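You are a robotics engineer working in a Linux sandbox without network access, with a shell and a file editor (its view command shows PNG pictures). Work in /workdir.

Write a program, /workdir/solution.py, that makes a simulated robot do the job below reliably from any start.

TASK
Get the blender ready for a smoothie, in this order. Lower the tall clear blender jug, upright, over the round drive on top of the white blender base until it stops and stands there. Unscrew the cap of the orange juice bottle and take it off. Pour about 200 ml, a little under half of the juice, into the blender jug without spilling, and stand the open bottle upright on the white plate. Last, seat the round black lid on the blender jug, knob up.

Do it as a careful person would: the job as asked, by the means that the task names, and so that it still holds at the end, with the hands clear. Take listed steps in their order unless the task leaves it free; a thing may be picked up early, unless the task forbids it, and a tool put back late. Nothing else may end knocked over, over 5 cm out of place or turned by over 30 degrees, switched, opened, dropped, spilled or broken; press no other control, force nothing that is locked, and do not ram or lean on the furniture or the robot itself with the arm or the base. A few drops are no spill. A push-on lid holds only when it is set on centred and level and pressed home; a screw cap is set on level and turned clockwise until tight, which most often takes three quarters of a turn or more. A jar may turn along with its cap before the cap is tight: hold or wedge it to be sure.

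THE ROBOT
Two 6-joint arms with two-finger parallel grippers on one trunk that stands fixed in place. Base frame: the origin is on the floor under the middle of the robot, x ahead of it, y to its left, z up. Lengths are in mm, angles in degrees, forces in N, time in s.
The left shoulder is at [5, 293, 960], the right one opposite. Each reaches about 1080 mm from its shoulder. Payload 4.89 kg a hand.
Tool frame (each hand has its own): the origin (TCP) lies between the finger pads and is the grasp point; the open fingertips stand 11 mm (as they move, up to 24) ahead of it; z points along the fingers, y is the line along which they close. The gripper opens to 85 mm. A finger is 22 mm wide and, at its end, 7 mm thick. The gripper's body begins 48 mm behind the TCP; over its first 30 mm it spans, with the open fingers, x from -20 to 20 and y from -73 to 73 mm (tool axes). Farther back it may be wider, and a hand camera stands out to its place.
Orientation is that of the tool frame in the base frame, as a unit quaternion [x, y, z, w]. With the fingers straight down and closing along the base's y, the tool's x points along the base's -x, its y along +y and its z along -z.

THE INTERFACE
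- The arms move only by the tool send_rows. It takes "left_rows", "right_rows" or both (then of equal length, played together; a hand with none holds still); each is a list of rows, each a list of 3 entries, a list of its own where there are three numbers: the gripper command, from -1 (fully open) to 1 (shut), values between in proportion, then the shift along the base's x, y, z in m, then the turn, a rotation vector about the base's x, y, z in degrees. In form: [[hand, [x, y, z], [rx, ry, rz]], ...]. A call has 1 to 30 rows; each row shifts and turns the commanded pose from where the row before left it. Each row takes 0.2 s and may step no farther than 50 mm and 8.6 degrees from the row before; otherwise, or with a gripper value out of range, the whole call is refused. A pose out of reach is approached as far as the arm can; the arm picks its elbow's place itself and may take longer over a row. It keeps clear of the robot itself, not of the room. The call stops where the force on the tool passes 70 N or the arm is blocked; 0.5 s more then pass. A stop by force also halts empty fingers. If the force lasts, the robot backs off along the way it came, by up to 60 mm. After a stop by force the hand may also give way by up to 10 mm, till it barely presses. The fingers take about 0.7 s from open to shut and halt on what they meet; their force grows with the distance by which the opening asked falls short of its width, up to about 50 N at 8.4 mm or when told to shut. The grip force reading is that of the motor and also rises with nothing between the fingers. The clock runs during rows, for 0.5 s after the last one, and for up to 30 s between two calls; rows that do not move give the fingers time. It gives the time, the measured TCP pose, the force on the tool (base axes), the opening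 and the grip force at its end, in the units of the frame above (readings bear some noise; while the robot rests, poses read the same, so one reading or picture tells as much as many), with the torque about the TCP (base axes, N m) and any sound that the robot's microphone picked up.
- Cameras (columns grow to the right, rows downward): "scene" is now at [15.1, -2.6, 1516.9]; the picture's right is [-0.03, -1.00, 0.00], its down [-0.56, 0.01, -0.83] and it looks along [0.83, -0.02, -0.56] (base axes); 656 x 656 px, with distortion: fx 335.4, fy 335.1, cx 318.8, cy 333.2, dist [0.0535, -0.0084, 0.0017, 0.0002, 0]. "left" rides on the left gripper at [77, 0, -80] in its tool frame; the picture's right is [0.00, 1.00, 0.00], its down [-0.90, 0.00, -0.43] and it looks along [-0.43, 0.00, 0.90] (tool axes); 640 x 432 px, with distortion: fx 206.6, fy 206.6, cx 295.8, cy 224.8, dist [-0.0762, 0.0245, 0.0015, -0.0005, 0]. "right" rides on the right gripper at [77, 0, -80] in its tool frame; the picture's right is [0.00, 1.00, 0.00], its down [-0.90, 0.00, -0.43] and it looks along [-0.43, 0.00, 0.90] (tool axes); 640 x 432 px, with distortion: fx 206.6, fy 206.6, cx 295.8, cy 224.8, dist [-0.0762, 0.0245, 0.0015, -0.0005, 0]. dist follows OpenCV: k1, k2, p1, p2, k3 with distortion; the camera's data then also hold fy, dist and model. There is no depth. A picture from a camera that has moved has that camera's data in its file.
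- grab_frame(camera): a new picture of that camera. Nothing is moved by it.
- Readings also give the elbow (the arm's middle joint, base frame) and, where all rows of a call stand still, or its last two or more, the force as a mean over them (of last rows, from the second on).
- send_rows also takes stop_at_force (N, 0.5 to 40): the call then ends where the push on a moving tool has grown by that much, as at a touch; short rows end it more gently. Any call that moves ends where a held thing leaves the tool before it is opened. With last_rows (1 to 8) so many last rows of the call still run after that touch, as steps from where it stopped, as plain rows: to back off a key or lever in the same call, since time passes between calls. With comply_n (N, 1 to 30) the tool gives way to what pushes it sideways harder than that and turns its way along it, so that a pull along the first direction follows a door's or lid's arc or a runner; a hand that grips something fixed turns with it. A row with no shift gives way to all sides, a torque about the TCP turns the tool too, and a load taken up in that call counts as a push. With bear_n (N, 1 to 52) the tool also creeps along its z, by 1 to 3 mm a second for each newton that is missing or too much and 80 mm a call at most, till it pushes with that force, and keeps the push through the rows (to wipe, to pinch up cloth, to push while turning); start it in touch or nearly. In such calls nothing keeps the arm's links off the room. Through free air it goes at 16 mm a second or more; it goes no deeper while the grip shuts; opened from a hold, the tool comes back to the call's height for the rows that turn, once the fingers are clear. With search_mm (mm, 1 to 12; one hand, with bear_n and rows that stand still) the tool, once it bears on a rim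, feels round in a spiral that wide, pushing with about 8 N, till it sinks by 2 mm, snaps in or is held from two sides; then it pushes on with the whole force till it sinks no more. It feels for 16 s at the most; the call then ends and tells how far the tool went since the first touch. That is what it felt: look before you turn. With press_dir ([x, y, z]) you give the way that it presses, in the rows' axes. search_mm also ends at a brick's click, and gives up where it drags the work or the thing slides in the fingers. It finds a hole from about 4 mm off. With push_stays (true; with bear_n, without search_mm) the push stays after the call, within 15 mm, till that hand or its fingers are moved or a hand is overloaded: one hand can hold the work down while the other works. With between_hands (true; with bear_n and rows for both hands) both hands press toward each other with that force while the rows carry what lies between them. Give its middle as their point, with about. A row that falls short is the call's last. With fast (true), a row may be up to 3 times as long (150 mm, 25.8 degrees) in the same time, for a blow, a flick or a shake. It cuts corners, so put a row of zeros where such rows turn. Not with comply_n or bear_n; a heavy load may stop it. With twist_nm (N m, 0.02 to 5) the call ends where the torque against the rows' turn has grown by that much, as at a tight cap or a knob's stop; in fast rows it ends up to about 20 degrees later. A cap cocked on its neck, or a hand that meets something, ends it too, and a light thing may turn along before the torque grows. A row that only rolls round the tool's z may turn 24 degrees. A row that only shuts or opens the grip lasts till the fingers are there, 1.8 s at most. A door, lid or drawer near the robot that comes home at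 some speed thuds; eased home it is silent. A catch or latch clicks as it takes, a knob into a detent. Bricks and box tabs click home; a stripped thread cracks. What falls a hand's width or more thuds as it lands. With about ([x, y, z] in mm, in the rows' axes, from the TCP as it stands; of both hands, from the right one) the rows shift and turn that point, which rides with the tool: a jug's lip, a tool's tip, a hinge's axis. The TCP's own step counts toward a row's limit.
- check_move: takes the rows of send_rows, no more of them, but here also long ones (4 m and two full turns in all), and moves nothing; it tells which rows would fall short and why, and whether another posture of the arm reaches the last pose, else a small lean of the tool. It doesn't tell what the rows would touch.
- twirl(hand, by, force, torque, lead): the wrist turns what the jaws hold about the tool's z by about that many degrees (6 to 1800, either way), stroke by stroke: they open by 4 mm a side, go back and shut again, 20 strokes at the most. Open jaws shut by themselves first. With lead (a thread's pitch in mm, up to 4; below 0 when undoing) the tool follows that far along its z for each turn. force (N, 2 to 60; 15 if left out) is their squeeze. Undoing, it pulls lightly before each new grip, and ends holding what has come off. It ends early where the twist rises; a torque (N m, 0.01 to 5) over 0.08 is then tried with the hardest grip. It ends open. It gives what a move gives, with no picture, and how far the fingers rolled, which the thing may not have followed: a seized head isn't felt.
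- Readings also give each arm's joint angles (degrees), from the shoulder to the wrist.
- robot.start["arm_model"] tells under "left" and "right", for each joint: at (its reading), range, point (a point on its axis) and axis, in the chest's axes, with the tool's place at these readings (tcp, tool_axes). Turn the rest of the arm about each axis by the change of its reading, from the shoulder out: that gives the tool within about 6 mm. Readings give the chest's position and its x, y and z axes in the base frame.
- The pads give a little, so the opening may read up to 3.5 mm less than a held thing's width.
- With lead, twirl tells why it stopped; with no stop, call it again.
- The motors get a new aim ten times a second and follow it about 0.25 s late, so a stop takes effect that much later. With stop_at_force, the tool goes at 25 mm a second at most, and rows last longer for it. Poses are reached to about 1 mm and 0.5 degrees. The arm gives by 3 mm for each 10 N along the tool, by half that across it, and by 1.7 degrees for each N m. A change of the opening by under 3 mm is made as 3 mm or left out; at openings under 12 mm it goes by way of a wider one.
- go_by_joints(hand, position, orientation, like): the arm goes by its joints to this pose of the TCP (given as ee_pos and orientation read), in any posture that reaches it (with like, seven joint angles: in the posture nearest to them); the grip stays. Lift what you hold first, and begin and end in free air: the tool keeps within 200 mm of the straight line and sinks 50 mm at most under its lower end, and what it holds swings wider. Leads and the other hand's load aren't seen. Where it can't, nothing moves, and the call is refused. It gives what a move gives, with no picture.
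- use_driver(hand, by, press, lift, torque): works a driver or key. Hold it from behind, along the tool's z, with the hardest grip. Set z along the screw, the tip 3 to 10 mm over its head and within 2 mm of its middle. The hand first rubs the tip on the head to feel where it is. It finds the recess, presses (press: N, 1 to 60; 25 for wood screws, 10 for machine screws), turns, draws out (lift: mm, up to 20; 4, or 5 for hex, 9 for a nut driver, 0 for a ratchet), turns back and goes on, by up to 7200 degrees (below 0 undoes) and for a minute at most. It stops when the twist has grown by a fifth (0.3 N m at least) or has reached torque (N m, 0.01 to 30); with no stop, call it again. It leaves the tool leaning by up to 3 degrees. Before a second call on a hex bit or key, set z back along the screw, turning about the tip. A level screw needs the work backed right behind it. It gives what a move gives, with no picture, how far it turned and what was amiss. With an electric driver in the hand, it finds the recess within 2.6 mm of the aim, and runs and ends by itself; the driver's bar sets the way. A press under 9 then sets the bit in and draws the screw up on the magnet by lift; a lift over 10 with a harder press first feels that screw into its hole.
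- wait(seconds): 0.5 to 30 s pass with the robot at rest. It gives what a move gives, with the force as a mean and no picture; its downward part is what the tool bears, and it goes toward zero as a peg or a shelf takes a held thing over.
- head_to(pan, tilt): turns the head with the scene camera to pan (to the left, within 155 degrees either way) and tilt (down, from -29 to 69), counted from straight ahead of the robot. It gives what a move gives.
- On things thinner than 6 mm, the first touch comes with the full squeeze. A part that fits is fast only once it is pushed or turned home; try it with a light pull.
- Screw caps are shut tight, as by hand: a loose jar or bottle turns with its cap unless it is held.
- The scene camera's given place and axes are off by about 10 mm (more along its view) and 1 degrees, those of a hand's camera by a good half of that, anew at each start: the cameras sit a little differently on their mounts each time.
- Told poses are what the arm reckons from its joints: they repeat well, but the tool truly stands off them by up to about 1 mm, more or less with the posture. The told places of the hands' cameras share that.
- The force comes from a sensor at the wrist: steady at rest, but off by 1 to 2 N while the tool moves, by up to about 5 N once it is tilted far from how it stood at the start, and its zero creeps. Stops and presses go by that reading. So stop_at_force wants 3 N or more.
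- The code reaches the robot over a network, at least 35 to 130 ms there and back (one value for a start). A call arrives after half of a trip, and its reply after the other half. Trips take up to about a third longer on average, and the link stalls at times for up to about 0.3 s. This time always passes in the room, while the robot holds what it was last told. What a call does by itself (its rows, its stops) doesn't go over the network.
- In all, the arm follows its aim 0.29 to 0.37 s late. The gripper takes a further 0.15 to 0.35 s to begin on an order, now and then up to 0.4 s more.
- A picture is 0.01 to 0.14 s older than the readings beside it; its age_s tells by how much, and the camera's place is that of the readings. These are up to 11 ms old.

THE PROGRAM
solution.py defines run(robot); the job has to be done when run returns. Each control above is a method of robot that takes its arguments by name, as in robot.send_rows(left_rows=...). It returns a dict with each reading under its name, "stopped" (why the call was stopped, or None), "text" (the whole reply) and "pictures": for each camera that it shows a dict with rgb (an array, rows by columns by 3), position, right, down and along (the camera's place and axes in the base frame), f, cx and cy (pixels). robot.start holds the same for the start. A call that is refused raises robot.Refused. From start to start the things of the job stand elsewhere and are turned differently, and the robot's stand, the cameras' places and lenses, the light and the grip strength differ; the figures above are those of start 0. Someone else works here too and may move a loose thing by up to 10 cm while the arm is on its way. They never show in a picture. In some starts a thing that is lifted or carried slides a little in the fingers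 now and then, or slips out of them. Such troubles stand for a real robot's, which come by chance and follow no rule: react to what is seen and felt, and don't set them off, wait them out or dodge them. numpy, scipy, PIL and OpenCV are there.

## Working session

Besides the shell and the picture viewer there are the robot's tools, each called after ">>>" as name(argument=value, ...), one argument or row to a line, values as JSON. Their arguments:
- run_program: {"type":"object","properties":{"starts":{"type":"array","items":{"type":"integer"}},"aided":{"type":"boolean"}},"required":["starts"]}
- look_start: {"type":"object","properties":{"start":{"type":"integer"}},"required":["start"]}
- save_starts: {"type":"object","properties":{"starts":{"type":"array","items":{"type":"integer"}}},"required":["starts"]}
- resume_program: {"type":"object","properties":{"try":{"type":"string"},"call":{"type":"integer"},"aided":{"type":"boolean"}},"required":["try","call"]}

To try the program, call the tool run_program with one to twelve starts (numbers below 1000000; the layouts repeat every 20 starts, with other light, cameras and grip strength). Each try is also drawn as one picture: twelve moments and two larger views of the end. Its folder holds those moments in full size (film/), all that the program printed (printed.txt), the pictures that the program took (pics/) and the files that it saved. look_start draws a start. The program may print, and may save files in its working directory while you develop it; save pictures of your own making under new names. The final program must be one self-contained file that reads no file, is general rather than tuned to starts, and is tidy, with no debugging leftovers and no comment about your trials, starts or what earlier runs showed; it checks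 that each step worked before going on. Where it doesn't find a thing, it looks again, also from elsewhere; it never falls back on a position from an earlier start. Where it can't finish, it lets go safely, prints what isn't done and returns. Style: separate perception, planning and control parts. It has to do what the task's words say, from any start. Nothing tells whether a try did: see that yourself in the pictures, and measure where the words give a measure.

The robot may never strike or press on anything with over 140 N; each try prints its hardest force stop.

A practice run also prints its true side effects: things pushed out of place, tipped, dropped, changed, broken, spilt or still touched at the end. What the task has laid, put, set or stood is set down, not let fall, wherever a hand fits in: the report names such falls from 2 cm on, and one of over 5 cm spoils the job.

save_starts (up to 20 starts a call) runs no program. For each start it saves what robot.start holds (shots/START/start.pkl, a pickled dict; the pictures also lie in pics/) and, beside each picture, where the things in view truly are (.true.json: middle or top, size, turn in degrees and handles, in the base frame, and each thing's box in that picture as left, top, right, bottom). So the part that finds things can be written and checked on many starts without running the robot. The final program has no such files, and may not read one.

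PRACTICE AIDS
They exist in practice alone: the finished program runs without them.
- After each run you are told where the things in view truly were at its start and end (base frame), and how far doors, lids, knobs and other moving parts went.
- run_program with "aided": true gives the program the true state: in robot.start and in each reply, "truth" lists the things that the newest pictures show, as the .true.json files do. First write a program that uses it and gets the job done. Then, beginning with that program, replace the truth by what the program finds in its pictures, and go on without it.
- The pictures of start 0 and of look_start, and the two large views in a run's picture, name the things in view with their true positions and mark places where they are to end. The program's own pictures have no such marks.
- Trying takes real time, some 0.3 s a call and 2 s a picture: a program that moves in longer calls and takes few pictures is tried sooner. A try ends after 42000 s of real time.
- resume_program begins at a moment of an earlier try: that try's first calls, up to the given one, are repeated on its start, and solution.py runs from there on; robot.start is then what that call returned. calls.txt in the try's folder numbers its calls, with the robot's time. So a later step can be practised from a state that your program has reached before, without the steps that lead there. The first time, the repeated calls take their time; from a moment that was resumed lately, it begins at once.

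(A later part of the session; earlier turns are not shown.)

```bash
cd /workdir; cat src/b2_things.py src/c1_arm.py src/c2_space.py
```

```text
def circle(feet, radius, height, count=32):
    """Points and anticlockwise tangents of a level circle above each of the feet."""
    angles = np.arange(count) * 360.0 / count
    return feet[..., None, :] + radius * heading(angles) + height * UP, heading(angles + 90)


def facing(view, points, tangents):
    """Which points of a circle lie on the side of an upright cylinder that faces the camera."""
    return np.sum(np.cross(tangents, UP) * (view.pose.p - points), axis=-1) > 0


def flanks(view, feet, radius, heights):
    """Points and tangents of an upright cylinder's two outline edges, with the cylinder on their left."""
    toward = view.pose.p - feet
    angle = np.degrees(np.arctan2(toward[..., 1], toward[..., 0]))[..., None]
    spread = np.degrees(np.arccos(np.minimum(radius / np.hypot(toward[..., 0], toward[..., 1]), 1)))[..., None]
    sides = np.repeat([1.0, -1.0], len(heights))
    points = feet[..., None, :] + radius * heading(angle + sides * spread) + np.tile(heights, 2)[:, None] * UP
    return points, sides[:, None] * UP


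def near_half(view, edges, feet, radius, height):
    """How clearly an edge follows the half of a circle that faces the camera."""
    curve = circle(feet, radius, height, 48)
    near = facing(view, *curve)
    return np.sum(near * view.step(edges, *curve), axis=-1) / np.maximum(near.sum(axis=-1), 1)


def drum_outline(view, edges, feet, radius, low, high):
    """How clearly an edge follows each point of a short upright cylinder's outline, seen from above."""
    top, bottom = circle(feet, radius, high), circle(feet, radius, low)
    return np.where(facing(view, *top), view.step(edges, *bottom), view.step(edges, *top))


def silhouette(view, feet, profile):
    """Points and tangents of the outline of a round thing with this profile (radius, height), on their right."""
    radii, heights = profile.T
    offsets = radii.max() * np.sin(np.radians(np.linspace(-84, 84, 40)))
    toward = (feet - view.pose.p)[..., None, :]
    along = np.sqrt(np.maximum(toward[..., 0] ** 2 + toward[..., 1] ** 2 - offsets ** 2, 1))
    level = heading(np.degrees(np.arctan2(toward[..., 1], toward[..., 0]) + np.arctan2(offsets, along)))
    with np.errstate(invalid="ignore"):
        chords = np.sqrt(radii ** 2 - offsets[:, None] ** 2)
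    slopes = (np.tile(heights, 2) + toward[..., 2:]) / np.maximum(along[..., None] + np.hstack([chords, -chords]), 1)
    low, high = (view.pose.p + along[..., None] * (level + extreme(slopes, axis=-1)[..., None] * UP)
                 for extreme in (np.nanmin, np.nanmax))
    points = np.concatenate([low, high[..., ::-1, :]], axis=-2)
    return points, np.roll(points, -1, axis=-2) - np.roll(points, 1, axis=-2)


def plate_match(view, feet):
    return view.step(view.light_edges, *circle(feet, PLATE_RADIUS, PLATE_HEIGHT, 48)).mean(axis=-1)


def far_rim_match(view, feet):
    """Over a bottle held above the plate, only the far side of its rim shows, to the left and right."""
    angles = bearing(view.pose.R[:, 2]) + np.r_[np.linspace(-95, -35, 12), np.linspace(35, 95, 12)]
    points = feet[..., None, :] + PLATE_RADIUS * heading(angles) + PLATE_HEIGHT * UP
    return view.step(view.light_edges, points, heading(angles + 90)).mean(axis=-1)


def drive_match(view, feet):
    edge = -view.step(view.light_edges, *circle(feet, DRIVE_RADIUS, BASE_HEIGHT, 16)).mean(axis=-1)
    dark = view.at(view.light, circle(feet, 7, BASE_HEIGHT, 4)[0]).max(axis=-1)
    white = np.percentile(view.at(view.light, circle(feet, 38, BASE_HEIGHT, 12)[0]), 25, axis=-1)
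    return edge * np.clip((white - dark) / (0.5 * white + 10), 0, 1)


def bottle_foot_match(view, feet):
    """The juice's lower edge and the white line under the label; these keep their places in a squeeze."""
    curve = circle(feet, BOTTLE_RADIUS, LABEL_FOOT, 24)
    near = facing(view, *curve)
    stripe = np.sum(near * view.line(*curve, 2.0), axis=-1) / np.maximum(near.sum(axis=-1), 1)
    return 0.5 * (stripe + near_half(view, view.orange_edges, feet, BOTTLE_RADIUS - 2, 3))


def bottle_match(view, feet):
    juice = view.step(view.orange_edges, *flanks(view, feet, BOTTLE_RADIUS - 0.3, np.linspace(10, 27, 4)))
    label = view.step(view.orange_edges, *flanks(view, feet, BOTTLE_RADIUS + 1, np.linspace(38, 100, 6)))
    band = circle(feet, BOTTLE_RADIUS - 3, LABEL_FOOT / 2, 12)
    inside = np.average(view.at(view.orange, band[0]), axis=-1, weights=facing(view, *band) + 1e-6)
    fit = 0.25 * juice.mean(axis=-1) + 0.25 * label.mean(axis=-1) + 0.5 * bottle_foot_match(view, feet)
    return np.minimum(2 * inside, 1) * fit


def cap_match(view, feet):
    edge = drum_outline(view, view.orange_edges, feet, CAP_RADIUS, 0, CAP_HEIGHT)
    inside = view.at(view.orange, circle(feet, 12, CAP_HEIGHT, 6)[0]).mean(axis=-1)
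    return inside * np.maximum(edge, 0).mean(axis=-1)


def collar_match(view, feet):
    sides = view.step(view.light_edges, *flanks(view, feet, COLLAR_RADIUS, [6, 14, 22])).mean(axis=-1)
    return -0.7 * near_half(view, view.light_edges, feet, COLLAR_RADIUS, 0) - 0.3 * sides


def hub_match(view, feet):
    return view.step(view.light_edges, *circle(feet, HUB_RADIUS, HUB_HEIGHT)).mean(axis=-1)


def rim_match(view, feet):
    return np.abs(view.line(*circle(feet, JUG_RADIUS, JUG_HEIGHT, 48), JUG_WALL)).mean(axis=-1)


def jug_match(view, feet):
    """The steel hub shows anywhere, the rim over the dark counter and the black collar on the white base."""
    outline = collar_match if feet[..., 2].min() > COUNTER_Z + BASE_HEIGHT / 2 else rim_match
    return 0.6 * (hub_match(view, feet) + outline(view, feet))


def held_jug_match(view, feet):
    return hub_match(view, feet) - 0.6 * near_half(view, view.dim_edges, feet, COLLAR_RADIUS, 0)


def lid_darkness(view, feet):
    pale = np.percentile(view.at(view.light, circle(feet, 50, LID_EDGE, 8)[0]), 80, axis=-1)
    return np.clip((130 - pale) / 40, 0, 1)


def lid_match(view, feet):
    """The lid is as dark as the counter; what shows is the shade under its near edge and under its knob's."""
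    edge = near_half(view, view.dim_edges, feet, LID_RADIUS, LID_EDGE - 2)
    knob = near_half(view, view.dim_edges, feet, KNOB_RADIUS, LID_HEIGHT - 2)
    return np.sqrt(np.maximum(edge, 0) * np.maximum(knob, 0)) * lid_darkness(view, feet)


def close_lid_match(view, feet):
    """From close by, the lid's rounded edge shows as a pale line and its knob's side as a black band."""
    gleam = np.maximum(view.line(*circle(feet, LID_RADIUS - 1, LID_EDGE - 1.5, 48), 2.5), 0).mean(axis=-1)
    edge = gleam + 0.6 * near_half(view, view.dim_edges, feet, LID_RADIUS, LID_EDGE - 3.5)
    top, bottom = (near_half(view, view.dim_edges, feet, KNOB_RADIUS, LID_HEIGHT - down) for down in (3.5, 11.5))
    sides = view.step(view.dim_edges, *flanks(view, feet, KNOB_RADIUS - 1, LID_HEIGHT - np.array([4, 7, 10])))
    knob = 0.5 * (top - bottom) - 0.4 * sides.mean(axis=-1)
    return np.sqrt(np.maximum(edge, 0) * np.maximum(knob, 0)) * lid_darkness(view, feet)


def raised_lid_match(view, feet):
    """At the jug's top the lid stands out black against the tiles."""
    outline = silhouette(view, feet, LID_PROFILE)
    return np.mean([view.contrast(*outline, width).mean(axis=-1) for width in (0.5, 1.5, 3.5)], axis=0)


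def find_handle(views, foot):
    """Which way the jug's black handle points, and how clearly that way beats any other (2 is clear)."""
    angles = np.arange(-180, 180, 2.0)
    line = handle_points(foot, angles)
    tangents = np.tile(np.diff(line, axis=1), (1, 3, 1))
    points = np.tile(line[:, :-1], (1, 3, 1)) + np.repeat([1 / 6, 1 / 2, 5 / 6], len(HANDLE) - 1)[:, None] * tangents
    fit = 0
    for view in views:
        left = 0.5 * HANDLE_THICK * unit(np.cross(tangents, points - view.pose.p))
        sides = np.array([view.step(view.light_edges, points + left, tangents),
                          -view.step(view.light_edges, points - left, tangents)])
        fit += (sides.min(axis=0) + sides.mean(axis=0) + np.abs(sides).min(axis=0)).mean(axis=-1)
    best = angles[fit.argmax()]
    return best, (fit.max() - fit[np.abs(wrap(angles - best)) > 20].max()) / (fit.std() + 1e-9)


def juice_volume(view, foot):
    """How much juice the jug holds, from the far edge of its surface; None if no surface shows."""
    levels = np.arange(JUICE_LEVELS[0], JUICE_LEVELS[-1], 0.25)
    radii = np.interp(levels, JUICE_LEVELS, JUICE_RADII)
    angles = bearing(foot - view.pose.p) + np.linspace(-65, 65, 40)
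    points = foot + radii[:, None, None] * heading(angles) + levels[:, None, None] * UP
    below = np.minimum(4 * view.at(view.orange, points - 3 * UP), 1)
    edge = view.step(view.orange_edges, points, heading(angles + 90))
    fit = ndimage.gaussian_filter1d((below * edge).mean(axis=1), 2)
    return float(np.interp(levels[fit.argmax()], JUICE_LEVELS, JUICE_VOLUMES)) if fit.max() > 0.25 else None


def locate(match, views, centre, reach, rise=0.0):
    """The foot within reach (along x, y) and rise of centre that the views bear out best, and how well they do."""
    coarse = np.clip(min(np.linalg.norm(view.pose.p - centre - 100 * UP) for view in views) / 100, 1.5, 4.0)
    spans = np.r_[np.broadcast_to(reach, 2), rise]
    for step in (coarse, coarse / 3, coarse / 12):
        feet = centre + lattice(spans, step)
        fits = np.concatenate([sum(match(view, part) for view in views)
                               for part in np.array_split(feet, len(feet) // 4000 + 1)])
        centre, spans = feet[fits.argmax()], (spans > 0) * step
    return centre, fits.max() / len(views)


def locate_tipped(match, view, frame, pivot, swing, slide, step):
    """The frame of a thing that may have swung about pivot and slid, and how well the view bears it out.

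    A frame far from the given one is believed only if it fits clearly better.
    """
    tips, feet = lattice([*swing, 0], step)[:, :2], lattice(slide, step)
    fits = np.array([match(view.within(frame @ tipping(pivot, tip)), feet) for tip in tips])
    free = np.diag(np.r_[swing, slide] > 0)[np.r_[swing, slide] > 0]

    def changed(change):
        return frame @ tipping(pivot, change[:2]) @ upright(change[2:])

    def refined(start):
        best = optimize.minimize(lambda nudge: -match(view.within(changed(start + nudge @ free)), ORIGIN),
                                 np.zeros(len(free)), method="Nelder-Mead",
                                 options={"initial_simplex": step / 2 * np.eye(len(free) + 1, len(free), -1),
                                          "xatol": 0.05, "fatol": 1e-3})
        return changed(start + best.x @ free), -best.fun

    near = refined(np.zeros(5))
    likeliest = np.argsort(-fits.max(axis=1))[:6]
    far = max((refined(np.r_[tips[n], feet[fits[n].argmax()]]) for n in likeliest), key=lambda found: found[1])
    return far if far[1] > near[1] + 0.08 else near


# How each thing is seen in the hand: with which match and how good a fit; how far it may swing about its x and y
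# and slide along its x, y and z; the step of the search; and the least shift of its foot that can be told.
Held = namedtuple("Held", "match clear swing slide step least")
HELD = {
    "jug": Held(held_jug_match, 0.35, (9, 9), (0, 0, 0), 0.75, 0),
    "bottle": Held(bottle_foot_match, 0.35, (0, 12), (0, 0, 30), 1.0, 10),
    "lid": Held(raised_lid_match, 0.6, (2, 32), (10, 2, 8), 2.0, 0),
}

# How each thing is looked for: by which hand, with which match and how good a fit; at what height on it the
# camera aims, from how far, how steeply and along which yaws; and in which part of the room (middle, reach).
Sought = namedtuple("Sought", "hand match clear aim distance slope yaws middle reach")
FRONT, SIDE = (0, -25, -45, 45, 20, -75, 75), (65, 45, 85, 30, -60, -40, 0)
SOUGHT = {
    "base": Sought("left", drive_match, 0.6, 150, 350, 38, FRONT, (370, 600), (220, 250)),
    "jug": Sought("left", jug_match, 0.38, 100, 340, 62, FRONT, (130, 700), (130, 300)),
    "lid": Sought("left", lid_match, 0.35, 30, 400, 50, SIDE, (130, 980), (130, 220)),
    "bottle": Sought("right", bottle_match, 0.4, 70, 340, 35, FRONT, (130, 480), (130, 300)),
    "plate": Sought("right", plate_match, 0.45, 20, 380, 62, FRONT, (130, 220), (130, 200)),
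}


# ======================================================================================
# Planning
# ======================================================================================

class ArmModel:
    """Closed-form kinematics of one arm in its elbow-up posture, and balls that cover its links."""

    # Beyond these angles the arm is stretched out or folds onto itself.
    ELBOW_RANGE, WRIST_RANGE = (12, 159), (20, 145)

    def __init__(self, model, chest):
        real = [0, 1, 3, 4, 5, 6]
        point = np.array(model["point"])[real] + chest
        axis = np.array(model["axis"])[real]
        self.limits = np.array(model["range"])[real]
        self.limits[2], self.limits[4] = self.ELBOW_RANGE, self.WRIST_RANGE
        self.base = point[0]
        self.side = np.sign(self.base[1])
        inward = -self.side * axis[1]
        self.upper = np.linalg.norm(np.cross(point[2] - point[1], inward))
        self.fore = np.linalg.norm(np.cross(point[3] - point[2], inward))
        self.offset = (point[4] - self.base) @ inward
        self.crank = abs((point[5] - point[4]) @ axis[4])
        self.hand = (np.array(model["tcp"]) + chest - point[4]) @ np.array(model["tool_axes"][2])

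    def solve(self, places, axes):
        """Joint angles (NaN out of reach) and the balls' centres and radii for many tool poses."""
        finger = axes[:, :, 2]
        wrist = places - self.hand * finger
        out = wrist - self.base
        with np.errstate(invalid="ignore"):
            swing = np.degrees(np.arctan2(out[:, 1], out[:, 0])
                               + self.side * np.arcsin(self.offset / np.hypot(out[:, 0], out[:, 1])))
            ahead, inward = heading(swing), heading(swing - self.side * 90)
            crank = unit(self.side * np.cross(inward, finger))
            root = wrist - self.crank * crank - self.offset * inward
            far, high = np.sum((root - self.base) * ahead, 1), root[:, 2] - self.base[2]
            bend = np.arccos((far ** 2 + high ** 2 - self.upper ** 2 - self.fore ** 2)
                             / (2 * self.upper * self.fore))
        lean = np.arctan2(far, high) - np.arctan2(self.fore * np.sin(bend), self.upper + self.fore * np.cos(bend))
        elbow = self.base + self.upper * (np.sin(lean)[:, None] * ahead + np.cos(lean)[:, None] * UP)
        rise = np.arctan2(crank[:, 2], np.sum(crank * ahead, 1))
        roll = np.arctan2(np.sum(axes[:, :, 1] * crank, 1), -np.sum(axes[:, :, 0] * crank, 1))
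        joints = np.degrees([lean, bend, lean + bend + rise,
                             np.arccos(np.sum(finger * inward, 1)), -self.side * roll]).T
        joints = np.column_stack([-self.side * swing, joints])
        links = [(self.base + 138 * inward, elbow + 138 * inward, 52, 6),
                 (elbow, elbow + 150 * inward, 68, 3),
                 (elbow + 7 * inward, root + 7 * inward, 42, 8),
                 (root - 20 * inward, root + self.offset * inward, 48, 4),
                 (wrist - (self.crank + 25) * crank, wrist, 48, 4),
                 (wrist - 25 * finger, places - 135 * finger, 46, 4)]
        centres = np.stack([a + t * (b - a) for a, b, _, n in links for t in np.linspace(0, 1, n)], axis=1)
        return joints, centres, np.repeat([link[2] for link in links], [link[3] for link in links])


def hand_balls(gap):
    """Balls (x, y, z, radius in the tool frame) that cover a gripper and its camera."""
    balls = [(0, 0, -105, 38), (0, 0, -72, 27), (78, 0, -97, 23), (52, 0, -105, 14), (-42, 0, -105, 30)]
    for side in (1, -1):
        balls += [(0, side * (gap / 2 + 3), fingertip(gap) - 10, 12), (0, side * (gap / 2 + 6), -15, 14),
                  (0, side * (gap / 2 + 16), -42, 17), (0, side * (gap / 4 + 34), -68, 19)]
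    return np.array(balls, float)


def sized(points, radius):
    points = np.atleast_2d(points)
    return np.column_stack([points, np.full(len(points), float(radius))])


def ring(radius, height, count, thickness):
    return sized(circle(ORIGIN, radius, height, count)[0], thickness)


# Balls that cover the things while they are carried, in each thing's own frame.
BALLS = {
    "jug": np.vstack([ring(COLLAR_RADIUS - 11, 12, 12, 13), sized(np.outer([65, 105, 145], UP), 65),
                      ring(JUG_RADIUS - 10, JUG_HEIGHT - 12, 16, 14), sized(handle_points(ORIGIN, 0.0), 12)]),
    "bottle": np.vstack([ring(BOTTLE_RADIUS - 10, 10, 8, 11), sized(np.outer([40, 65, 90, 110, 128], UP), 36),
                         sized(152 * UP, 28), sized(np.outer([170, 186], UP), NECK_RADIUS + 2)]),
    "lid": ring(LID_RADIUS - 10, 13, 24, 13),
    "cap": ring(CAP_RADIUS - 8, 8, 6, 9),
}

# Upright cylinders that cover the things while they stand: the part's name, its foot, radius and height.
POSTS = {
    "jug": [("jug", ORIGIN, COLLAR_RADIUS + 6, 45), ("jug", 45 * UP, JUG_RADIUS, JUG_HEIGHT - 45),
            ("handle", [80, 0, 65], 12, 125), ("handle", [107, 0, 75], 12, 108)],
    "base": [("base", ORIGIN, BASE_RADIUS + 28, 115), ("base", ORIGIN, BASE_RADIUS - 8, BASE_HEIGHT)],
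    "bottle": [("bottle", ORIGIN, BOTTLE_RADIUS + 1, 160), ("bottle", ORIGIN, CAP_RADIUS + 4, CAP_TOP)],
    "plate": [("plate", ORIGIN, PLATE_RADIUS + 1, PLATE_HEIGHT)],
    "lid": [("lid", ORIGIN, LID_RADIUS + 2, LID_EDGE + 6), ("lid", ORIGIN, KNOB_RADIUS + 2, LID_HEIGHT)],
    "cap": [("cap", ORIGIN, CAP_RADIUS, CAP_HEIGHT)],
}


def box_distance(points, low, high):
    beyond = np.maximum(np.asarray(low) - points, points - np.asarray(high))
    return np.linalg.norm(np.maximum(beyond, 0), axis=-1) + np.minimum(beyond.max(axis=-1), 0)


def post_distance(points, foot, radius, height):
    """Signed distance to an upright cylinder."""
    radial = np.linalg.norm(points[..., :2] - foot[:2], axis=-1) - radius
    axial = np.maximum(foot[2] - points[..., 2], points[..., 2] - foot[2] - height)
    return np.hypot(np.maximum(radial, 0), np.maximum(axial, 0)) + np.minimum(np.maximum(radial, axial), 0)


# Where three of the things belong: on which other thing, and how far above its foot.
SEATS = {"jug": ("base", BASE_HEIGHT), "bottle": ("plate", PLATE_FLOOR), "lid": ("jug", JUG_HEIGHT - LID_PLUG)}


def supports(foot):
    """The parts that lie under a thing which has its foot at this height."""
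    tops = {0: ("counter",), PLATE_FLOOR: ("counter", "plate"), BASE_HEIGHT: ("base",),
            BASE_HEIGHT + JUG_HEIGHT: ("jug", "handle")}
    return tops[min(tops, key=lambda top: abs(COUNTER_Z + top - foot[2]))]


class World:
    """Where the room and the standing things are believed to be, and which things have been lost from sight."""

    def __init__(self):
        self.room = None
        self.things = {}
        self.lost = set()
        self.surveyed = False

    def counter(self, x, y):
        """A place on the counter, from its front edge and the side wall."""
        return self.room.outer([x, y, COUNTER_Z])

    def seat(self, name):
        """Where a thing's foot belongs."""
        below, height = SEATS[name]
        return self.things[below].p + height * UP

    def landing(self, name, place):
        """Where a thing's foot comes to stand when it is let go above this place."""
        seated = name in SEATS and apart(place, self.seat(name)) < 60
        return at_height(place, self.seat(name)[2] if seated else COUNTER_Z)

    def distances(self, points):
        """Name and signed distance of every obstacle, for an array of points."""
        local = self.room.inner(points)
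        for name, (low, high) in FURNITURE.items():
            yield name, box_distance(local, low, high)
        if not self.surveyed:
            yield "things not found yet", box_distance(local, [-30, 0, 0], [FAR, FAR, COUNTER_Z + JUG_HEIGHT])
        for thing, frame in self.things.items():
            for name, foot, radius, height in POSTS[thing]:
                yield name, post_distance(points, frame.outer(foot), radius, height)
        yield "trunk", box_distance(points, [-90, -520, 0], [170, 520, 810])
        yield "mast", post_distance(points, np.array([-30.0, 0, 0]), 65, 1620)
```

```bash
cd /workdir; cat src/c3_planner.py src/c4_plans.py
```

```text
# A hand's way through poses with this opening and these balls riding on it. touching names what the hand
# and its load are meant to come close to; other is the other hand's leg, if not as it stands now.
Leg = namedtuple("Leg", "hand poses gap load touching other", defaults=(OPEN, None, (), None))


class Navigator:
    """Judges ways for the hands and finds routes between poses."""

    AMPLE = 25.0

    def __init__(self, start, world, stance):
        """stance(hand) gives a hand as it stands now, as a leg of one pose."""
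        chest = np.array(start["chest position"])
        self.arms = {hand: ArmModel(start["arm_model"][hand], chest) for hand in ("left", "right")}
        self.world, self.stance = world, stance
        self.scatter, self.chance = 0.0, np.random.default_rng(0)

    def body(self, leg):
        """Joint angles along a leg, the balls' centres and radii, and how many balls belong to the arm."""
        poses = [leg.poses[0]]
        for pose in leg.poses[1:]:
            poses += between(poses[-1], pose, 20, 8)
        places, axes = np.array([pose.p for pose in poses]), np.array([pose.R for pose in poses])
        joints, centres, radii = self.arms[leg.hand].solve(places, axes)
        balls = hand_balls(leg.gap) if leg.load is None else np.vstack([hand_balls(leg.gap), leg.load])
        riding = places[:, None] + np.einsum("nij,kj->nki", axes, balls[:, :3])
        return joints, np.concatenate([centres, riding], axis=1), np.r_[radii, balls[:, 3]], len(radii)

    def margins(self, leg):
        """Room to spare along a leg, by what limits it: mm to obstacles, and joint play scaled alike."""
        joints, centres, radii, links = self.body(leg)
        if np.isnan(joints).any() or np.abs(np.diff(joints, axis=0)).max(initial=0) > 60:
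            return {"reach": -FAR}
        limits = self.arms[leg.hand].limits
        margins = {"joints": 3 * np.minimum(joints - limits[:, 0], limits[:, 1] - joints).min()}
        for name, distance in self.world.distances(centres):
            gaps = (distance - radii)[:, 1:links if name in leg.touching else None]
            margins[name] = min(margins.get(name, FAR), gaps.min())
        margins["own arm"] = self.ball_gap(centres[:, 18:], radii[18:], centres[:, :3], radii[:3] + 12)
        other = leg.other or self.stance("left" if leg.hand == "right" else "right")
        _, theirs, their_radii, _ = self.body(other._replace(load=None) if "load" in leg.touching else other)
        margins["other arm"] = self.ball_gap(centres, radii, theirs, their_radii)
        return margins

    @staticmethod
    def ball_gap(centres, radii, others, other_radii):
        spans = np.linalg.norm(centres[:, :, None] - others[:, None], axis=-1)
        return np.nanmin(spans - radii[:, None] - other_radii, initial=FAR)

    def clearance(self, legs, hopeless=-FAR):
        """The least margin on any of the legs; the search ends once that is below hopeless."""
        least = FAR
        for leg in legs:
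            least = min(least, *self.margins(leg).values())
            if least < hopeless:
                break
        return least

    def choose(self, options, legs, what):
        """The best of (dislike, plan) options: the clearance of legs(plan) counts up to AMPLE, less the dislike.

        With scatter, the dislikes are shaken by up to that much, so that a plan that failed is not tried over again.
        """
        options = [(dislike + self.scatter * self.chance.random(), plan) for dislike, plan in options]
        best, merit = None, -FAR
        for dislike, plan in sorted(options, key=lambda option: option[0]):
            if self.AMPLE - dislike <= merit:
                break
            needed = max(2.0, merit + dislike)
            clearance = min(self.clearance(legs(plan), needed), self.AMPLE)
            if clearance > needed:
                best, merit = plan, clearance - dislike
        if best is None:
            raise Trouble(f"there is no clear way {what}")
        return best

    def route(self, hand, goal):
        """Poses that take a hand to goal and keep clear, by way of raised or drawn-back places if need be."""
        now = self.stance(hand)
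        start = now.poses[0]
        wanted = min(self.AMPLE, self.clearance([now, now._replace(poses=[goal])]) - 2)
        best, most = None, -FAR
        for ways in (self.detours(start, goal, now.load is None), self.wanderings(start, goal)):
            for way in ways:
                clearance = self.clearance([now._replace(poses=[start] + way)])
                if clearance > most + 1:
                    best, most = way, clearance
                if most >= wanted:
                    break
            if most >= np.clip(wanted, -20, 3):
                return best
        raise Trouble(f"there is no clear way for the {hand} hand")

    def wanderings(self, start, goal):
        """Ways to the goal through two places picked at random."""
        rotvec = Rotation.from_matrix(goal.R @ start.R.T).as_rotvec()
        for _ in range(300):
            shifts = self.chance.uniform([-120, -150, -60], [120, 150, 180], (2, 3))
            turns = Rotation.from_rotvec(np.sort(self.chance.random(2))[:, None] * rotvec).as_matrix() @ start.R
            yield [Pose(start.p + shifts[0], turns[0]), Pose(goal.p + shifts[1], turns[1]), goal]

    def detours(self, start, goal, may_tilt):
        """Ways to the goal, shortest first."""
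        front = self.world.room.p[0]
        top = max(start.p[2], goal.p[2])
        half = Rotation.from_matrix(goal.R @ start.R.T).as_rotvec() / 2
        midway = Rotation.from_rotvec(half).as_matrix() @ start.R
        ways = []
        for z, x in itertools.product(top + np.array([0, 40, 90, 150, 220]), front + np.array([FAR, 170, 90, 45, 20])):
            first, last = (np.array([min(pose.p[0], x), pose.p[1], z]) for pose in (start, goal))
            middle = (first + last) / 2
            ways += [[Pose(first, start.R), Pose(last, goal.R)], [Pose(first, start.R)], [Pose(last, goal.R)],
                     [Pose(middle, midway)], [Pose(first, goal.R)], [Pose(last, start.R)],
                     [Pose(at_height(first, start.p[2]), start.R), Pose(first, start.R)]]
            if may_tilt:
                steep = tool_axes(0, 70)
                ways += [[Pose(middle, steep)], [Pose(first, steep), Pose(last, steep)]]

        def length(way):
            places = [start.p] + [pose.p for pose in way] + [goal.p]
            return np.linalg.norm(np.diff(places, axis=0), axis=1).sum() + 10 * len(way)

        return [way + [goal] for way in [[]] + sorted(ways, key=length)]


class Grasp(namedtuple("Grasp", "name hold width opening squeeze way_out")):
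    """How a thing is held: the tool's pose in the thing's frame, the width between the fingers, the openings
    asked to come in and to hold, and the shift in the thing's frame by which the hand draws back."""

    @property
    def load(self):
        balls = BALLS[self.name]
        return np.column_stack([self.hold.inner(balls[:, :3]), balls[:, 3]])

    def outside(self, frame, share=1.0):
        """The tool's pose on its way in to the thing that stands in this frame."""
        return frame @ self.hold.moved(share * self.way_out)


def jug_grasp(yaw, side, pitch):
    """A pinch on the rim, to the left (side 1) or right of the axis; yaw counts from the handle."""
    place = np.array([0, side * (JUG_RADIUS - 2.5), JUG_HEIGHT - 14 - 0.45 * (pitch - 50)])
    hold = upright(ORIGIN, yaw) @ Pose(place, tool_axes(0, pitch))
    return Grasp("jug", hold, 6.0, 50.0, 0.0, -72 * hold.R[:, 2])


def lid_grasp(pitch):
    """A pinch on the knob, with the fingertips just above the lid's top."""
    axes = tool_axes(0, pitch)
    tips = axes @ [11, 0, fingertip(2 * KNOB_RADIUS)]
    hold = Pose(np.array([-tips[0] - 1.5, 0, LID_HEIGHT - KNOB_HEIGHT + 1 - tips[2]]), axes)
    return Grasp("lid", hold, 2 * KNOB_RADIUS + 2, 66.0, 0.0, -55 * axes[:, 2])


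BOTTLE_GRASP = Grasp("bottle", Pose(np.array([-4, 0, 90]), tool_axes(0, 20)), 66.0, OPEN, 59.0, np.array([-82, 0, 45]))
CAP_GRASP = Grasp("cap", Pose(23.0 * UP, tool_axes(0, 90)), 39.5, 62.0, 34.0, 60 * UP)

HOVER = 35.0
SEATING_YAWS = range(-60, 46, 15)
POUR_TILTS = [0, 45, 60, 70, 80, 100]
POUR_HEIGHTS = [80, 75, 54, 41, 33, 28]
POUR_OFFSETS = [150, 72, 40, 33, 33, 33]


def pour_frame(jug, yaw, rise, tilt):
    """The bottle's frame when it is tilted to the left of yaw, with its lip above the jug's rim."""
    axes = turn(heading(yaw), -tilt) @ turn(UP, yaw)
    lip = (jug + (JUG_HEIGHT + rise + np.interp(tilt, POUR_TILTS, POUR_HEIGHTS)) * UP
           - np.interp(tilt, POUR_TILTS, POUR_OFFSETS) * heading(yaw + 90))
    return Pose(lip - axes @ [0, NECK_RADIUS, BOTTLE_HEIGHT], axes)


def viewpoint(target, distance, yaw, slope):
    """The tool pose whose camera sees target from this distance, along yaw and down by slope, past the fingers."""
    axes = tool_axes(yaw, slope + 15)
    return Pose(target - distance * tool_axes(yaw, slope)[:, 2] - axes @ CAMERA, axes)


class Planner(Navigator):
    """Chooses the grasps, places and viewpoints of the job."""

    def resting(self, hand):
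        return Pose(np.array([self.world.room.p[0] - 10, 330 if hand == "left" else -260, 1330]), tool_axes(0, 80))

    def backdrops(self, hand):
        """Poses from which a hand's camera sees its fingers against the pale walls."""
        side = 1 if hand == "left" else -1
        for x, y, yaw, pitch in ((120, 220, 0, 45), (100, 120, -10, 35), (120, 260, 15, 40), (80, 200, -25, 30)):
            pose = Pose(np.array([self.world.room.p[0] + x, side * y, 1350]), tool_axes(side * yaw, pitch))
            if self.clearance([Leg(hand, [pose])]) > 15:
                yield pose

    def viewpoints(self, hand, target, distance, slope, yaws):
        """A viewpoint for each of the yaws from which there is room to look."""
        for yaw in yaws:
            for farther, steeper in itertools.product((0, 80, -60), (0, 10, -12, -24)):
                pose = viewpoint(target, distance + farther, yaw, slope + steeper)
                if self.clearance([Leg(hand, [pose])]) > 15:
                    yield pose
                    break

    @staticmethod
    def taking(hand, grasp, frame, reach=1.0, rise=HOVER):
        """The legs of taking a thing that stands in this frame: the way in and the way up."""
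        tool = frame @ grasp.hold
        near = (grasp.name, *supports(frame.p))
        return [Leg(hand, [grasp.outside(frame, reach), tool], grasp.opening, None, near),
                Leg(hand, [tool, tool.moved(rise * UP)], grasp.width, None, near)]

    def setting(self, hand, grasp, frame, rise=HOVER):
        """The legs of setting a thing down in this frame: the way out and the way down."""
        way_out, way_down = self.taking(hand, grasp, frame, rise=rise)
        return [way_out, way_down._replace(load=grasp.load)]

    def jug_grasp(self):
        """The pinch that serves both to take the jug and to seat it."""
        jug = self.world.things["jug"]
        options = []
        for yaw, end, side, pitch in itertools.product(range(-60, 61, 15), SEATING_YAWS, (1, -1), (58, 50, 42, 35)):
            if abs(wrap(yaw + 90 * side - jug.yaw)) > 45:
                grasp = jug_grasp(yaw - jug.yaw, side, pitch)
                seated = upright(self.world.seat("jug"), jug.yaw + end - yaw)
                handle_blocks_view = abs(bearing(grasp.hold.outer(CAMERA))) < 25
                dislike = 0.03 * (abs(yaw) + abs(end + 15)) + 0.4 * (58 - pitch) + 15 * handle_blocks_view
                options.append((dislike + self.handle_dislike(seated), (grasp, seated)))

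        def legs(plan):
            grasp, seated = plan
            return self.seating(grasp, seated) + self.taking("left", grasp, jug, 1.2)

        return self.choose(options, legs, "to take the jug")[0]

    @staticmethod
    def handle_dislike(seated):
        """The handle is in the way of the pouring hand if it points to the right and toward the robot."""
        return 10 * max(0.0, heading(seated.yaw) @ heading(-125.0))

    @staticmethod
    def beside(grasp, seated):
        """The tool's pose with the jug held beside its seat, and far enough back for the camera to see the drive."""
        tool = seated @ grasp.hold
        aside, ahead = (unit(at_height(way, 0)) for way in (seated.p - tool.p, tool.R[:, 2]))
        return tool.moved(HOVER * UP + 80 * aside - 290 * max(0.85 + tool.R[2, 2], 0) * ahead)

    def seating(self, grasp, seated):
        hover = (seated @ grasp.hold).moved(HOVER * UP)
        legs = [Leg("left", [self.beside(grasp, seated), hover], grasp.width, grasp.load),
                *self.setting("left", grasp, seated)]
        return [leg._replace(touching=(*leg.touching, "jug", "handle")) for leg in legs]

    def jug_seat(self, grasp):
        """The frame in which to seat the held jug."""
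        frames = {yaw: upright(self.world.seat("jug"), yaw - bearing(grasp.hold.R[:, 2])) for yaw in SEATING_YAWS}
        options = [(0.03 * abs(yaw + 15) + self.handle_dislike(frame), frame) for yaw, frame in frames.items()]
        return self.choose(options, lambda frame: self.seating(grasp, frame), "to seat the jug")

    def bottle_approach(self):
        """The bottle's frame, turned the way that the hand is to come from."""
        foot = self.world.things["bottle"].p
        options = [(0.1 * abs(yaw - 15), upright(foot, yaw)) for yaw in range(-45, 76, 5)]
        return self.choose(options, lambda frame: self.taking("right", BOTTLE_GRASP, frame, 1.15),
                           "to take the bottle")

    def unscrewing(self, grasp, bottle):
        """Where the held bottle is to stand for its opening, and the cap's frame as the left hand takes it."""
        spots = [self.world.counter(x, y) for x in (70, 120) for y in range(400, 700, 50)]
        stands = [(0, bottle)] + [(15 + 0.02 * apart(spot, bottle.p), upright(spot, 15)) for spot in spots]

        def legs(plan):
            stand, cap = plan
            holder = Leg("right", [stand @ grasp.hold], grasp.width, grasp.load)
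            strokes = [upright(cap.p, cap.yaw + angle) for angle in (-30, 50, 130)]
            ways = ([frame @ CAP_GRASP.hold for frame in strokes], [CAP_GRASP.outside(frame) for frame in strokes])
            turning = [Leg("left", poses, CAP_GRASP.opening, None, ("load",), holder) for poses in ways]
            return turning + ([] if stand is bottle else self.setting("right", grasp, stand))

        options = [(dislike + 0.03 * abs(yaw + 45), (stand, upright(stand.p + (CAP_TOP - CAP_HEIGHT) * UP, yaw)))
                   for dislike, stand in stands for yaw in range(-135, 76, 30)]
        return self.choose(options, legs, "to unscrew the cap")

    def free_spot(self, hand, grasp):
        """A frame on the counter, well away from the other things, in which to leave what a hand holds."""
        here = self.stance(hand).poses[0] @ grasp.hold.inverse
        options = []
        for x, y in itertools.product((80, 120, 160), range(350, 1000, 40)):
            spot = self.world.counter(x, y)
            crowding = max(200 - apart(spot, frame.p) for frame in [here, *self.world.things.values()])
            for yaw in (0, -30, 30):
                dislike = 0.2 * max(crowding, 0) + 0.01 * apart(spot, here.p) + 0.05 * abs(yaw)
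                options.append((dislike, upright(spot, yaw - bearing(grasp.hold.R[:, 1]) + 90)))
        return self.choose(options, lambda frame: self.setting(hand, grasp, frame),
                           f"to put the {grasp.name} down")

    def pouring(self, grasp):
        """The yaw to pour at, by how much to raise the lip, and the left hand's pose for watching the juice."""
        jug = self.world.things["jug"].p
        away = Leg("left", [self.resting("left")])

        def path(plan):
            poses = [pour_frame(jug, *plan, tilt) @ grasp.hold for tilt in (0, 22, 45, 60, 70, 80, 95)]
            return Leg("right", poses, grasp.width, grasp.load, other=away)

        options = [(0.05 * abs(yaw - 15) + 1.2 * rise, (yaw, rise))
                   for yaw in range(-25, 66, 10) for rise in (0, 8, 20)]
        yaw, rise = self.choose(options, lambda plan: [path(plan)], "to pour")
        options = [(0.05 * (abs(turned + 40) + far) + 0.5 * slope, viewpoint(jug + 50 * UP, far, turned, slope))
                   for turned in range(-70, 1, 10) for far in (240, 280, 330) for slope in (12, 20)]
        watch = self.choose(options, lambda pose: [Leg("left", [pose], other=path((yaw, rise)))], "to watch the jug")
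        return yaw, rise, watch

    def plate_stand(self, grasp):
        """The frame in which to stand the held bottle on the plate."""
        options = [(0.1 * abs(yaw + 10), upright(self.world.seat("bottle"), yaw)) for yaw in range(-60, 51, 10)]
        return self.choose(options, lambda frame: self.setting("right", grasp, frame, 2 * HOVER),
                           "to stand the bottle on the plate")

    def lid_approach(self):
        """The grasp that serves both to take the lid and to seat it, and the lid's frame, turned to suit it."""
        lid = self.world.things["lid"]
        options = [(0.1 * abs(yaw - 50) + 0.03 * abs(end + 15) + 0.3 * (55 - pitch),
                    (lid_grasp(pitch), lid @ upright(ORIGIN, yaw - lid.yaw), upright(self.world.seat("lid"), end)))
                   for yaw in range(-55, 66, 15) for end in range(-60, 31, 15) for pitch in (55, 47, 40, 34)]

        def legs(plan):
            grasp, start, end = plan
            return self.setting("left", grasp, end) + self.taking("left", grasp, start, 1.5)

        return self.choose(options, legs, "to take the lid")[:2]

    def lid_seat(self, grasp):
        """The frame in which to seat the held lid."""
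        options = [(0.03 * abs(yaw + 15), upright(self.world.seat("lid"), yaw)) for yaw in range(-60, 31, 15)]
        return self.choose(options, lambda frame: self.setting("left", grasp, frame), "to seat the lid")
```

```bash
cd /workdir; cat src/d1_hand.py src/d2_skills.py
```

```text
# ======================================================================================
# Control
# ======================================================================================

class Link:
    """The robot and its latest readings."""

    def __init__(self, robot):
        self.robot, self.readings = robot, robot.start

    def call(self, control, **arguments):
        """Work a control; tells why it stopped early, or None."""
        try:
            self.readings = getattr(self.robot, control)(**arguments)
        except self.robot.Refused as refusal:
            raise Trouble(f"{control} was refused: {refusal}") from None
        return self.readings["stopped"]

    def wait(self, seconds):
        self.call("wait", seconds=seconds)

    def picture(self, camera):
        self.wait(0.5)
        return self.robot.grab_frame(camera=camera)["pictures"][camera]


class Hand:
    """One arm with its gripper and camera. grasp tells what it holds; way_out is set while it is at a thing."""

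    ROWS = 30

    def __init__(self, link, name):
        self.link, self.name = link, name
        self.asked = OPEN
        self.mount = np.zeros(6)
        self.grasp = self.way_out = None

    def reading(self, name):
        return self.link.readings[f"{self.name}_{name}"]

    @property
    def pose(self):
        return Pose(np.array(self.reading("ee_pos")), Rotation.from_quat(self.reading("orientation")).as_matrix())

    @property
    def gap(self):
        return self.reading("finger_gap")

    @property
    def stance(self):
        return Leg(self.name, [self.pose], min(self.gap, OPEN), self.grasp and self.grasp.load)

    @property
    def carried(self):
        """The frame of the thing held."""
        return self.pose @ self.grasp.hold.inverse

    def feels(self, grasp):
        """Whether the fingers stand as far apart as they do on this thing."""
        slack = min(0.6 * (grasp.width - grasp.squeeze), 10)
        return grasp.width - slack < self.gap < grasp.width + 8

    def look(self):
        return View(self.link.picture(self.name)).mounted(self.mount)

    def weigh(self, count, seconds=1.0):
        """The downward pull on the tool, as a mean of several readings."""
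        pulls = []
        for _ in range(count):
            self.link.wait(seconds)
            pulls.append(-self.reading("mean force")[2])
        return float(np.mean(pulls))

    def row(self, start=upright(ORIGIN), end=upright(ORIGIN)):
        spin = Rotation.from_matrix(end.R @ start.R.T).as_rotvec(degrees=True)
        return [1 - 2 * self.asked / OPEN, ((end.p - start.p) / 1000).tolist(), spin.tolist()]

    def send(self, rows, **options):
        stopped = self.link.call("send_rows", **{f"{self.name}_rows": rows}, **options)
        if self.grasp and not self.feels(self.grasp):
            raise Trouble(f"the {self.grasp.name} slipped out of the {self.name} hand")
        return stopped

    def glide(self, poses, speed, twist, **options):
        """Pass through the poses at so many mm and degrees a row, easing in and out; tells why it stopped early."""
        way = [self.pose]
        for pose in poses:
            way += between(way[-1], pose, speed / 3, twist / 3)
        while len(way) > 1:
            count = min(len(way) - 1, 3 * (self.ROWS - 2))
            marks = sorted({0, 1, *range(3, count - 1, 3), count - 1, count})
            stopped = self.send([self.row(way[a], way[b]) for a, b in zip(marks, marks[1:])], **options)
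            if stopped:
                return stopped
            way = way[count:]
        return None

    def move(self, *poses, speed=None, twist=None, **options):
        """Go through the poses, more gently with a thing in the hand; not to arrive is trouble."""
        usual = (24, 4.5) if self.grasp else (45, 8)
        stopped = self.glide(poses, speed or usual[0], twist or usual[1], **options)
        if stopped:
            raise Trouble(f"the {self.name} hand was stopped ({stopped})")
        if len(between(self.pose, poses[-1], 14, 5)) > 1:
            raise Trouble(f"the {self.name} hand fell short of its aim")

    def shift(self, shift, speed=12):
        self.move(self.pose.moved(shift), speed=speed)

    def creep(self, pose):
        """Go the last stretch to a thing, which ends at a light touch."""
        self.move(pose, speed=5, twist=2, stop_at_force=5)

    def touch_down(self, depth, force):
        """Lower until the push has grown by force twice at the same height."""
        floor = at_height(self.pose.p, self.pose.p[2] - depth)
        for _ in range(6):
            before = self.pose
            if not self.glide([Pose(floor, before.R)], 1.5, 1, stop_at_force=force):
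                break
            if before.p[2] - self.pose.p[2] < 2:
                return
        raise Trouble(f"the {self.name} hand met nothing firm on its way down")

    def press(self, force):
        """Push straight down with this force, then ease off till the hand barely presses."""
        self.send([self.row()] * 12, bear_n=force, press_dir=[0, 0, -1])
        self.shift(0.45 * force * UP, speed=2)

    def grip(self, gap):
        self.asked = gap
        self.send([self.row()] * 3)

    def twirl(self, angle, force, lead):
        self.link.call("twirl", hand=self.name, by=angle, force=force, lead=lead, torque=2)


class Skills:
    """Going, looking, taking and putting down: perception and plans put to work with the hands."""

    def __init__(self, robot):
        self.link = Link(robot)
        self.hands = {name: Hand(self.link, name) for name in ("left", "right")}
        self.left, self.right = self.hands.values()
        self.world = World()
        self.planner = Planner(robot.start, self.world, lambda name: self.hands[name].stance)

    def go(self, hand, goal):
        if not hand.grasp and hand.asked != OPEN:
            hand.grip(OPEN)
        for pose in self.planner.route(hand.name, goal):
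            hand.move(pose)

    def rest(self, hand):
        self.go(hand, self.planner.resting(hand.name))

    def views(self, hand, poses):
        """A view from each of the poses that the hand can get to."""
        for pose in poses:
            try:
                self.planner.route(hand.name, pose)
            except Trouble:
                continue
            self.go(hand, pose)
            yield hand.look()

    def views_of(self, name, foot, yaws):
        sought = SOUGHT[name]
        poses = self.planner.viewpoints(sought.hand, foot + sought.aim * UP, sought.distance, sought.slope, yaws)
        return self.views(self.hands[sought.hand], poses)

    def see_room(self):
        for pan, tilt in ((0, 34), (-15, 40), (10, 28)):
            self.link.call("head_to", pan=pan, tilt=tilt)
            self.world.room = find_room(View(self.link.picture("scene")))
            if self.world.room:
                return
        raise Trouble("the counter is not to be seen")

    def measure_room(self):
        """A hand's camera, once calibrated, places the counter's corner more exactly than the head's does."""
        for view in self.views_of("plate", self.world.counter(*SOUGHT["plate"].middle), (0, 20, -15)):
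            room = find_room(view)
            if room and apart(room.p, self.world.room.p) < 90:
                self.world.room = room
                return

    def calibrate(self, hand):
        """Learn how a hand's camera sits; failing that, its told place has to serve."""
        hand.mount = np.zeros(6)
        for view in self.views(hand, self.planner.backdrops(hand.name)):
            mount = find_mount(view, hand.pose)
            if mount is not None:
                hand.mount = mount
                return

    def find(self, name):
        """Find a thing where it was last seen or in its part of the counter, as two views agree on it."""
        sought = SOUGHT[name]
        middle = self.world.counter(*sought.middle)
        searches = [(middle + [0, aside, 0], middle, sought.reach) for aside in (0, 150, -150)]
        if name in self.world.things:
            searches.insert(0, (self.world.things[name].p, self.world.things[name].p, 130))
        for target, centre, reach in searches:
            for view in itertools.islice(self.views_of(name, target, sought.yaws), 2):
                foot, fit = locate(sought.match, [view], centre, reach)
                if fit < sought.clear:
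                    continue
                more = self.views_of(name, foot, sought.yaws[2:] + sought.yaws[:2])
                for second in itertools.islice(more, 3):
                    agreed, fit = locate(sought.match, [view, second], foot, 12)
                    if fit >= sought.clear:
                        yaw = self.handle_yaw([view, second], more, agreed) if name == "jug" else 0
                        self.world.things[name] = upright(agreed, yaw)
                        self.world.lost.discard(name)
                        return
        raise Trouble(f"the {name} is not to be found")

    @staticmethod
    def handle_yaw(views, more, foot):
        """Which way the jug's handle points; more views are taken until that is clear."""
        for view in more:
            views.append(view)
            if find_handle(views, foot)[1] > 1.3:
                break
        return find_handle(views, foot)[0]

    def sight(self, view, name, match=None):
        """A thing's frame as a view shows it. It is trouble if the thing is not near where it was."""
        frame, clear = self.world.things[name], 0.6 * SOUGHT[name].clear
        match = match or SOUGHT[name].match
        foot, fit = locate(match, [view], frame.p, 12)
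        elsewhere, rival = locate(match, [view], frame.p, 120)
        if fit > max(0.85 * rival, clear):
            return Pose(foot, frame.R)
        if rival > clear:
            self.world.things[name] = Pose(elsewhere, frame.R)
        else:
            self.world.lost.add(name)
        raise Trouble(f"the {name} is not where it was")

    def confirm(self, hand, name, match=None):
        """Look at a thing from where the hand is and take its place from that."""
        self.world.things[name] = self.sight(hand.look(), name, match)
        return self.world.things[name]

    def keep_track(self, name):
        """If a thing has been lost from sight, free the hand that looks for it and find it again."""
        hand = self.hands[SOUGHT[name].hand]
        if name in self.world.lost:
            if hand.grasp:
                self.put_away(hand)
            self.find(name)

    def reach_in(self, hand, grasp, frame, share=0.0):
        """Go from outside a thing toward where it is gripped, up to this share of the way out."""
        hand.way_out = (grasp.outside(frame), grasp.opening)
        hand.creep(grasp.outside(frame, share))

    def close_on(self, hand, grasp, frame):
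        """Grip a thing; the fingers centre it between them."""
        hand.grip(grasp.squeeze)
        if not hand.feels(grasp):
            raise Trouble(f"the fingers did not close on the {grasp.name} (opening {hand.gap:.0f} mm)")
        hold = frame.inverse @ hand.pose
        across = grasp.hold.R[:, 1]
        hold = hold.moved(across * (across @ (grasp.hold.p - hold.p)))
        hand.grasp = grasp._replace(hold=hold, width=hand.gap)
        self.world.things.pop(grasp.name, None)

    def lift(self, hand, height=HOVER):
        hand.shift(height * UP, speed=6)

    @staticmethod
    def mind_hold(hand):
        """See whether the held thing has swung or slid in the fingers, and take that into its grasp."""
        held = HELD.get(hand.grasp.name)
        if held:
            frame, fit = locate_tipped(held.match, hand.look(), hand.carried, hand.grasp.hold.p,
                                       held.swing, held.slide, held.step)
            if fit > held.clear and np.linalg.norm(frame.p - hand.carried.p) > held.least:
                hand.grasp = hand.grasp._replace(hold=frame.inverse @ hand.pose)

    def bring(self, hand, frame, height=HOVER):
        """Carry the held thing to a place above this frame."""
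        self.go(hand, (frame @ hand.grasp.hold).moved(height * UP))

    def set_down(self, hand, frame, heights=(HOVER,)):
        """Lower the held thing into this frame until it stands; at each of the heights, see how it is held."""
        for height in heights:
            hand.move((frame @ hand.grasp.hold).moved(height * UP), speed=10)
            self.mind_hold(hand)
        hand.move((frame @ hand.grasp.hold).moved(heights[-1] * UP), speed=10)
        hand.touch_down(heights[-1] + 15, 6)

    def let_go(self, hand):
        """Open and draw back from the held thing."""
        grasp, frame = hand.grasp, hand.carried
        self.world.things[grasp.name] = upright(self.world.landing(grasp.name, frame.p), frame.yaw)
        hand.grasp, hand.way_out = None, (hand.pose.moved(turn(UP, frame.yaw) @ grasp.way_out), grasp.opening)
        self.draw_back(hand)

    def draw_back(self, hand):
        (outside, opening), hand.way_out = hand.way_out, None
        hand.grip(opening)
        if self.planner.clearance([Leg(hand.name, [outside], opening, None, (*POSTS, "handle"))]) > -10:
            hand.move(outside, speed=9)

    def put_away(self, hand):
        """Leave what a hand holds on a free part of the counter."""
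        frame = self.planner.free_spot(hand.name, hand.grasp)
        self.bring(hand, frame)
        self.set_down(hand, frame)
        self.let_go(hand)

    def recover(self):
        """Note what has left the hands, and draw back the empty ones that are still at a thing."""
        for hand in self.hands.values():
            if hand.grasp and not hand.feels(hand.grasp):
                self.let_go(hand)
            elif hand.way_out and not hand.grasp:
                self.draw_back(hand)
```

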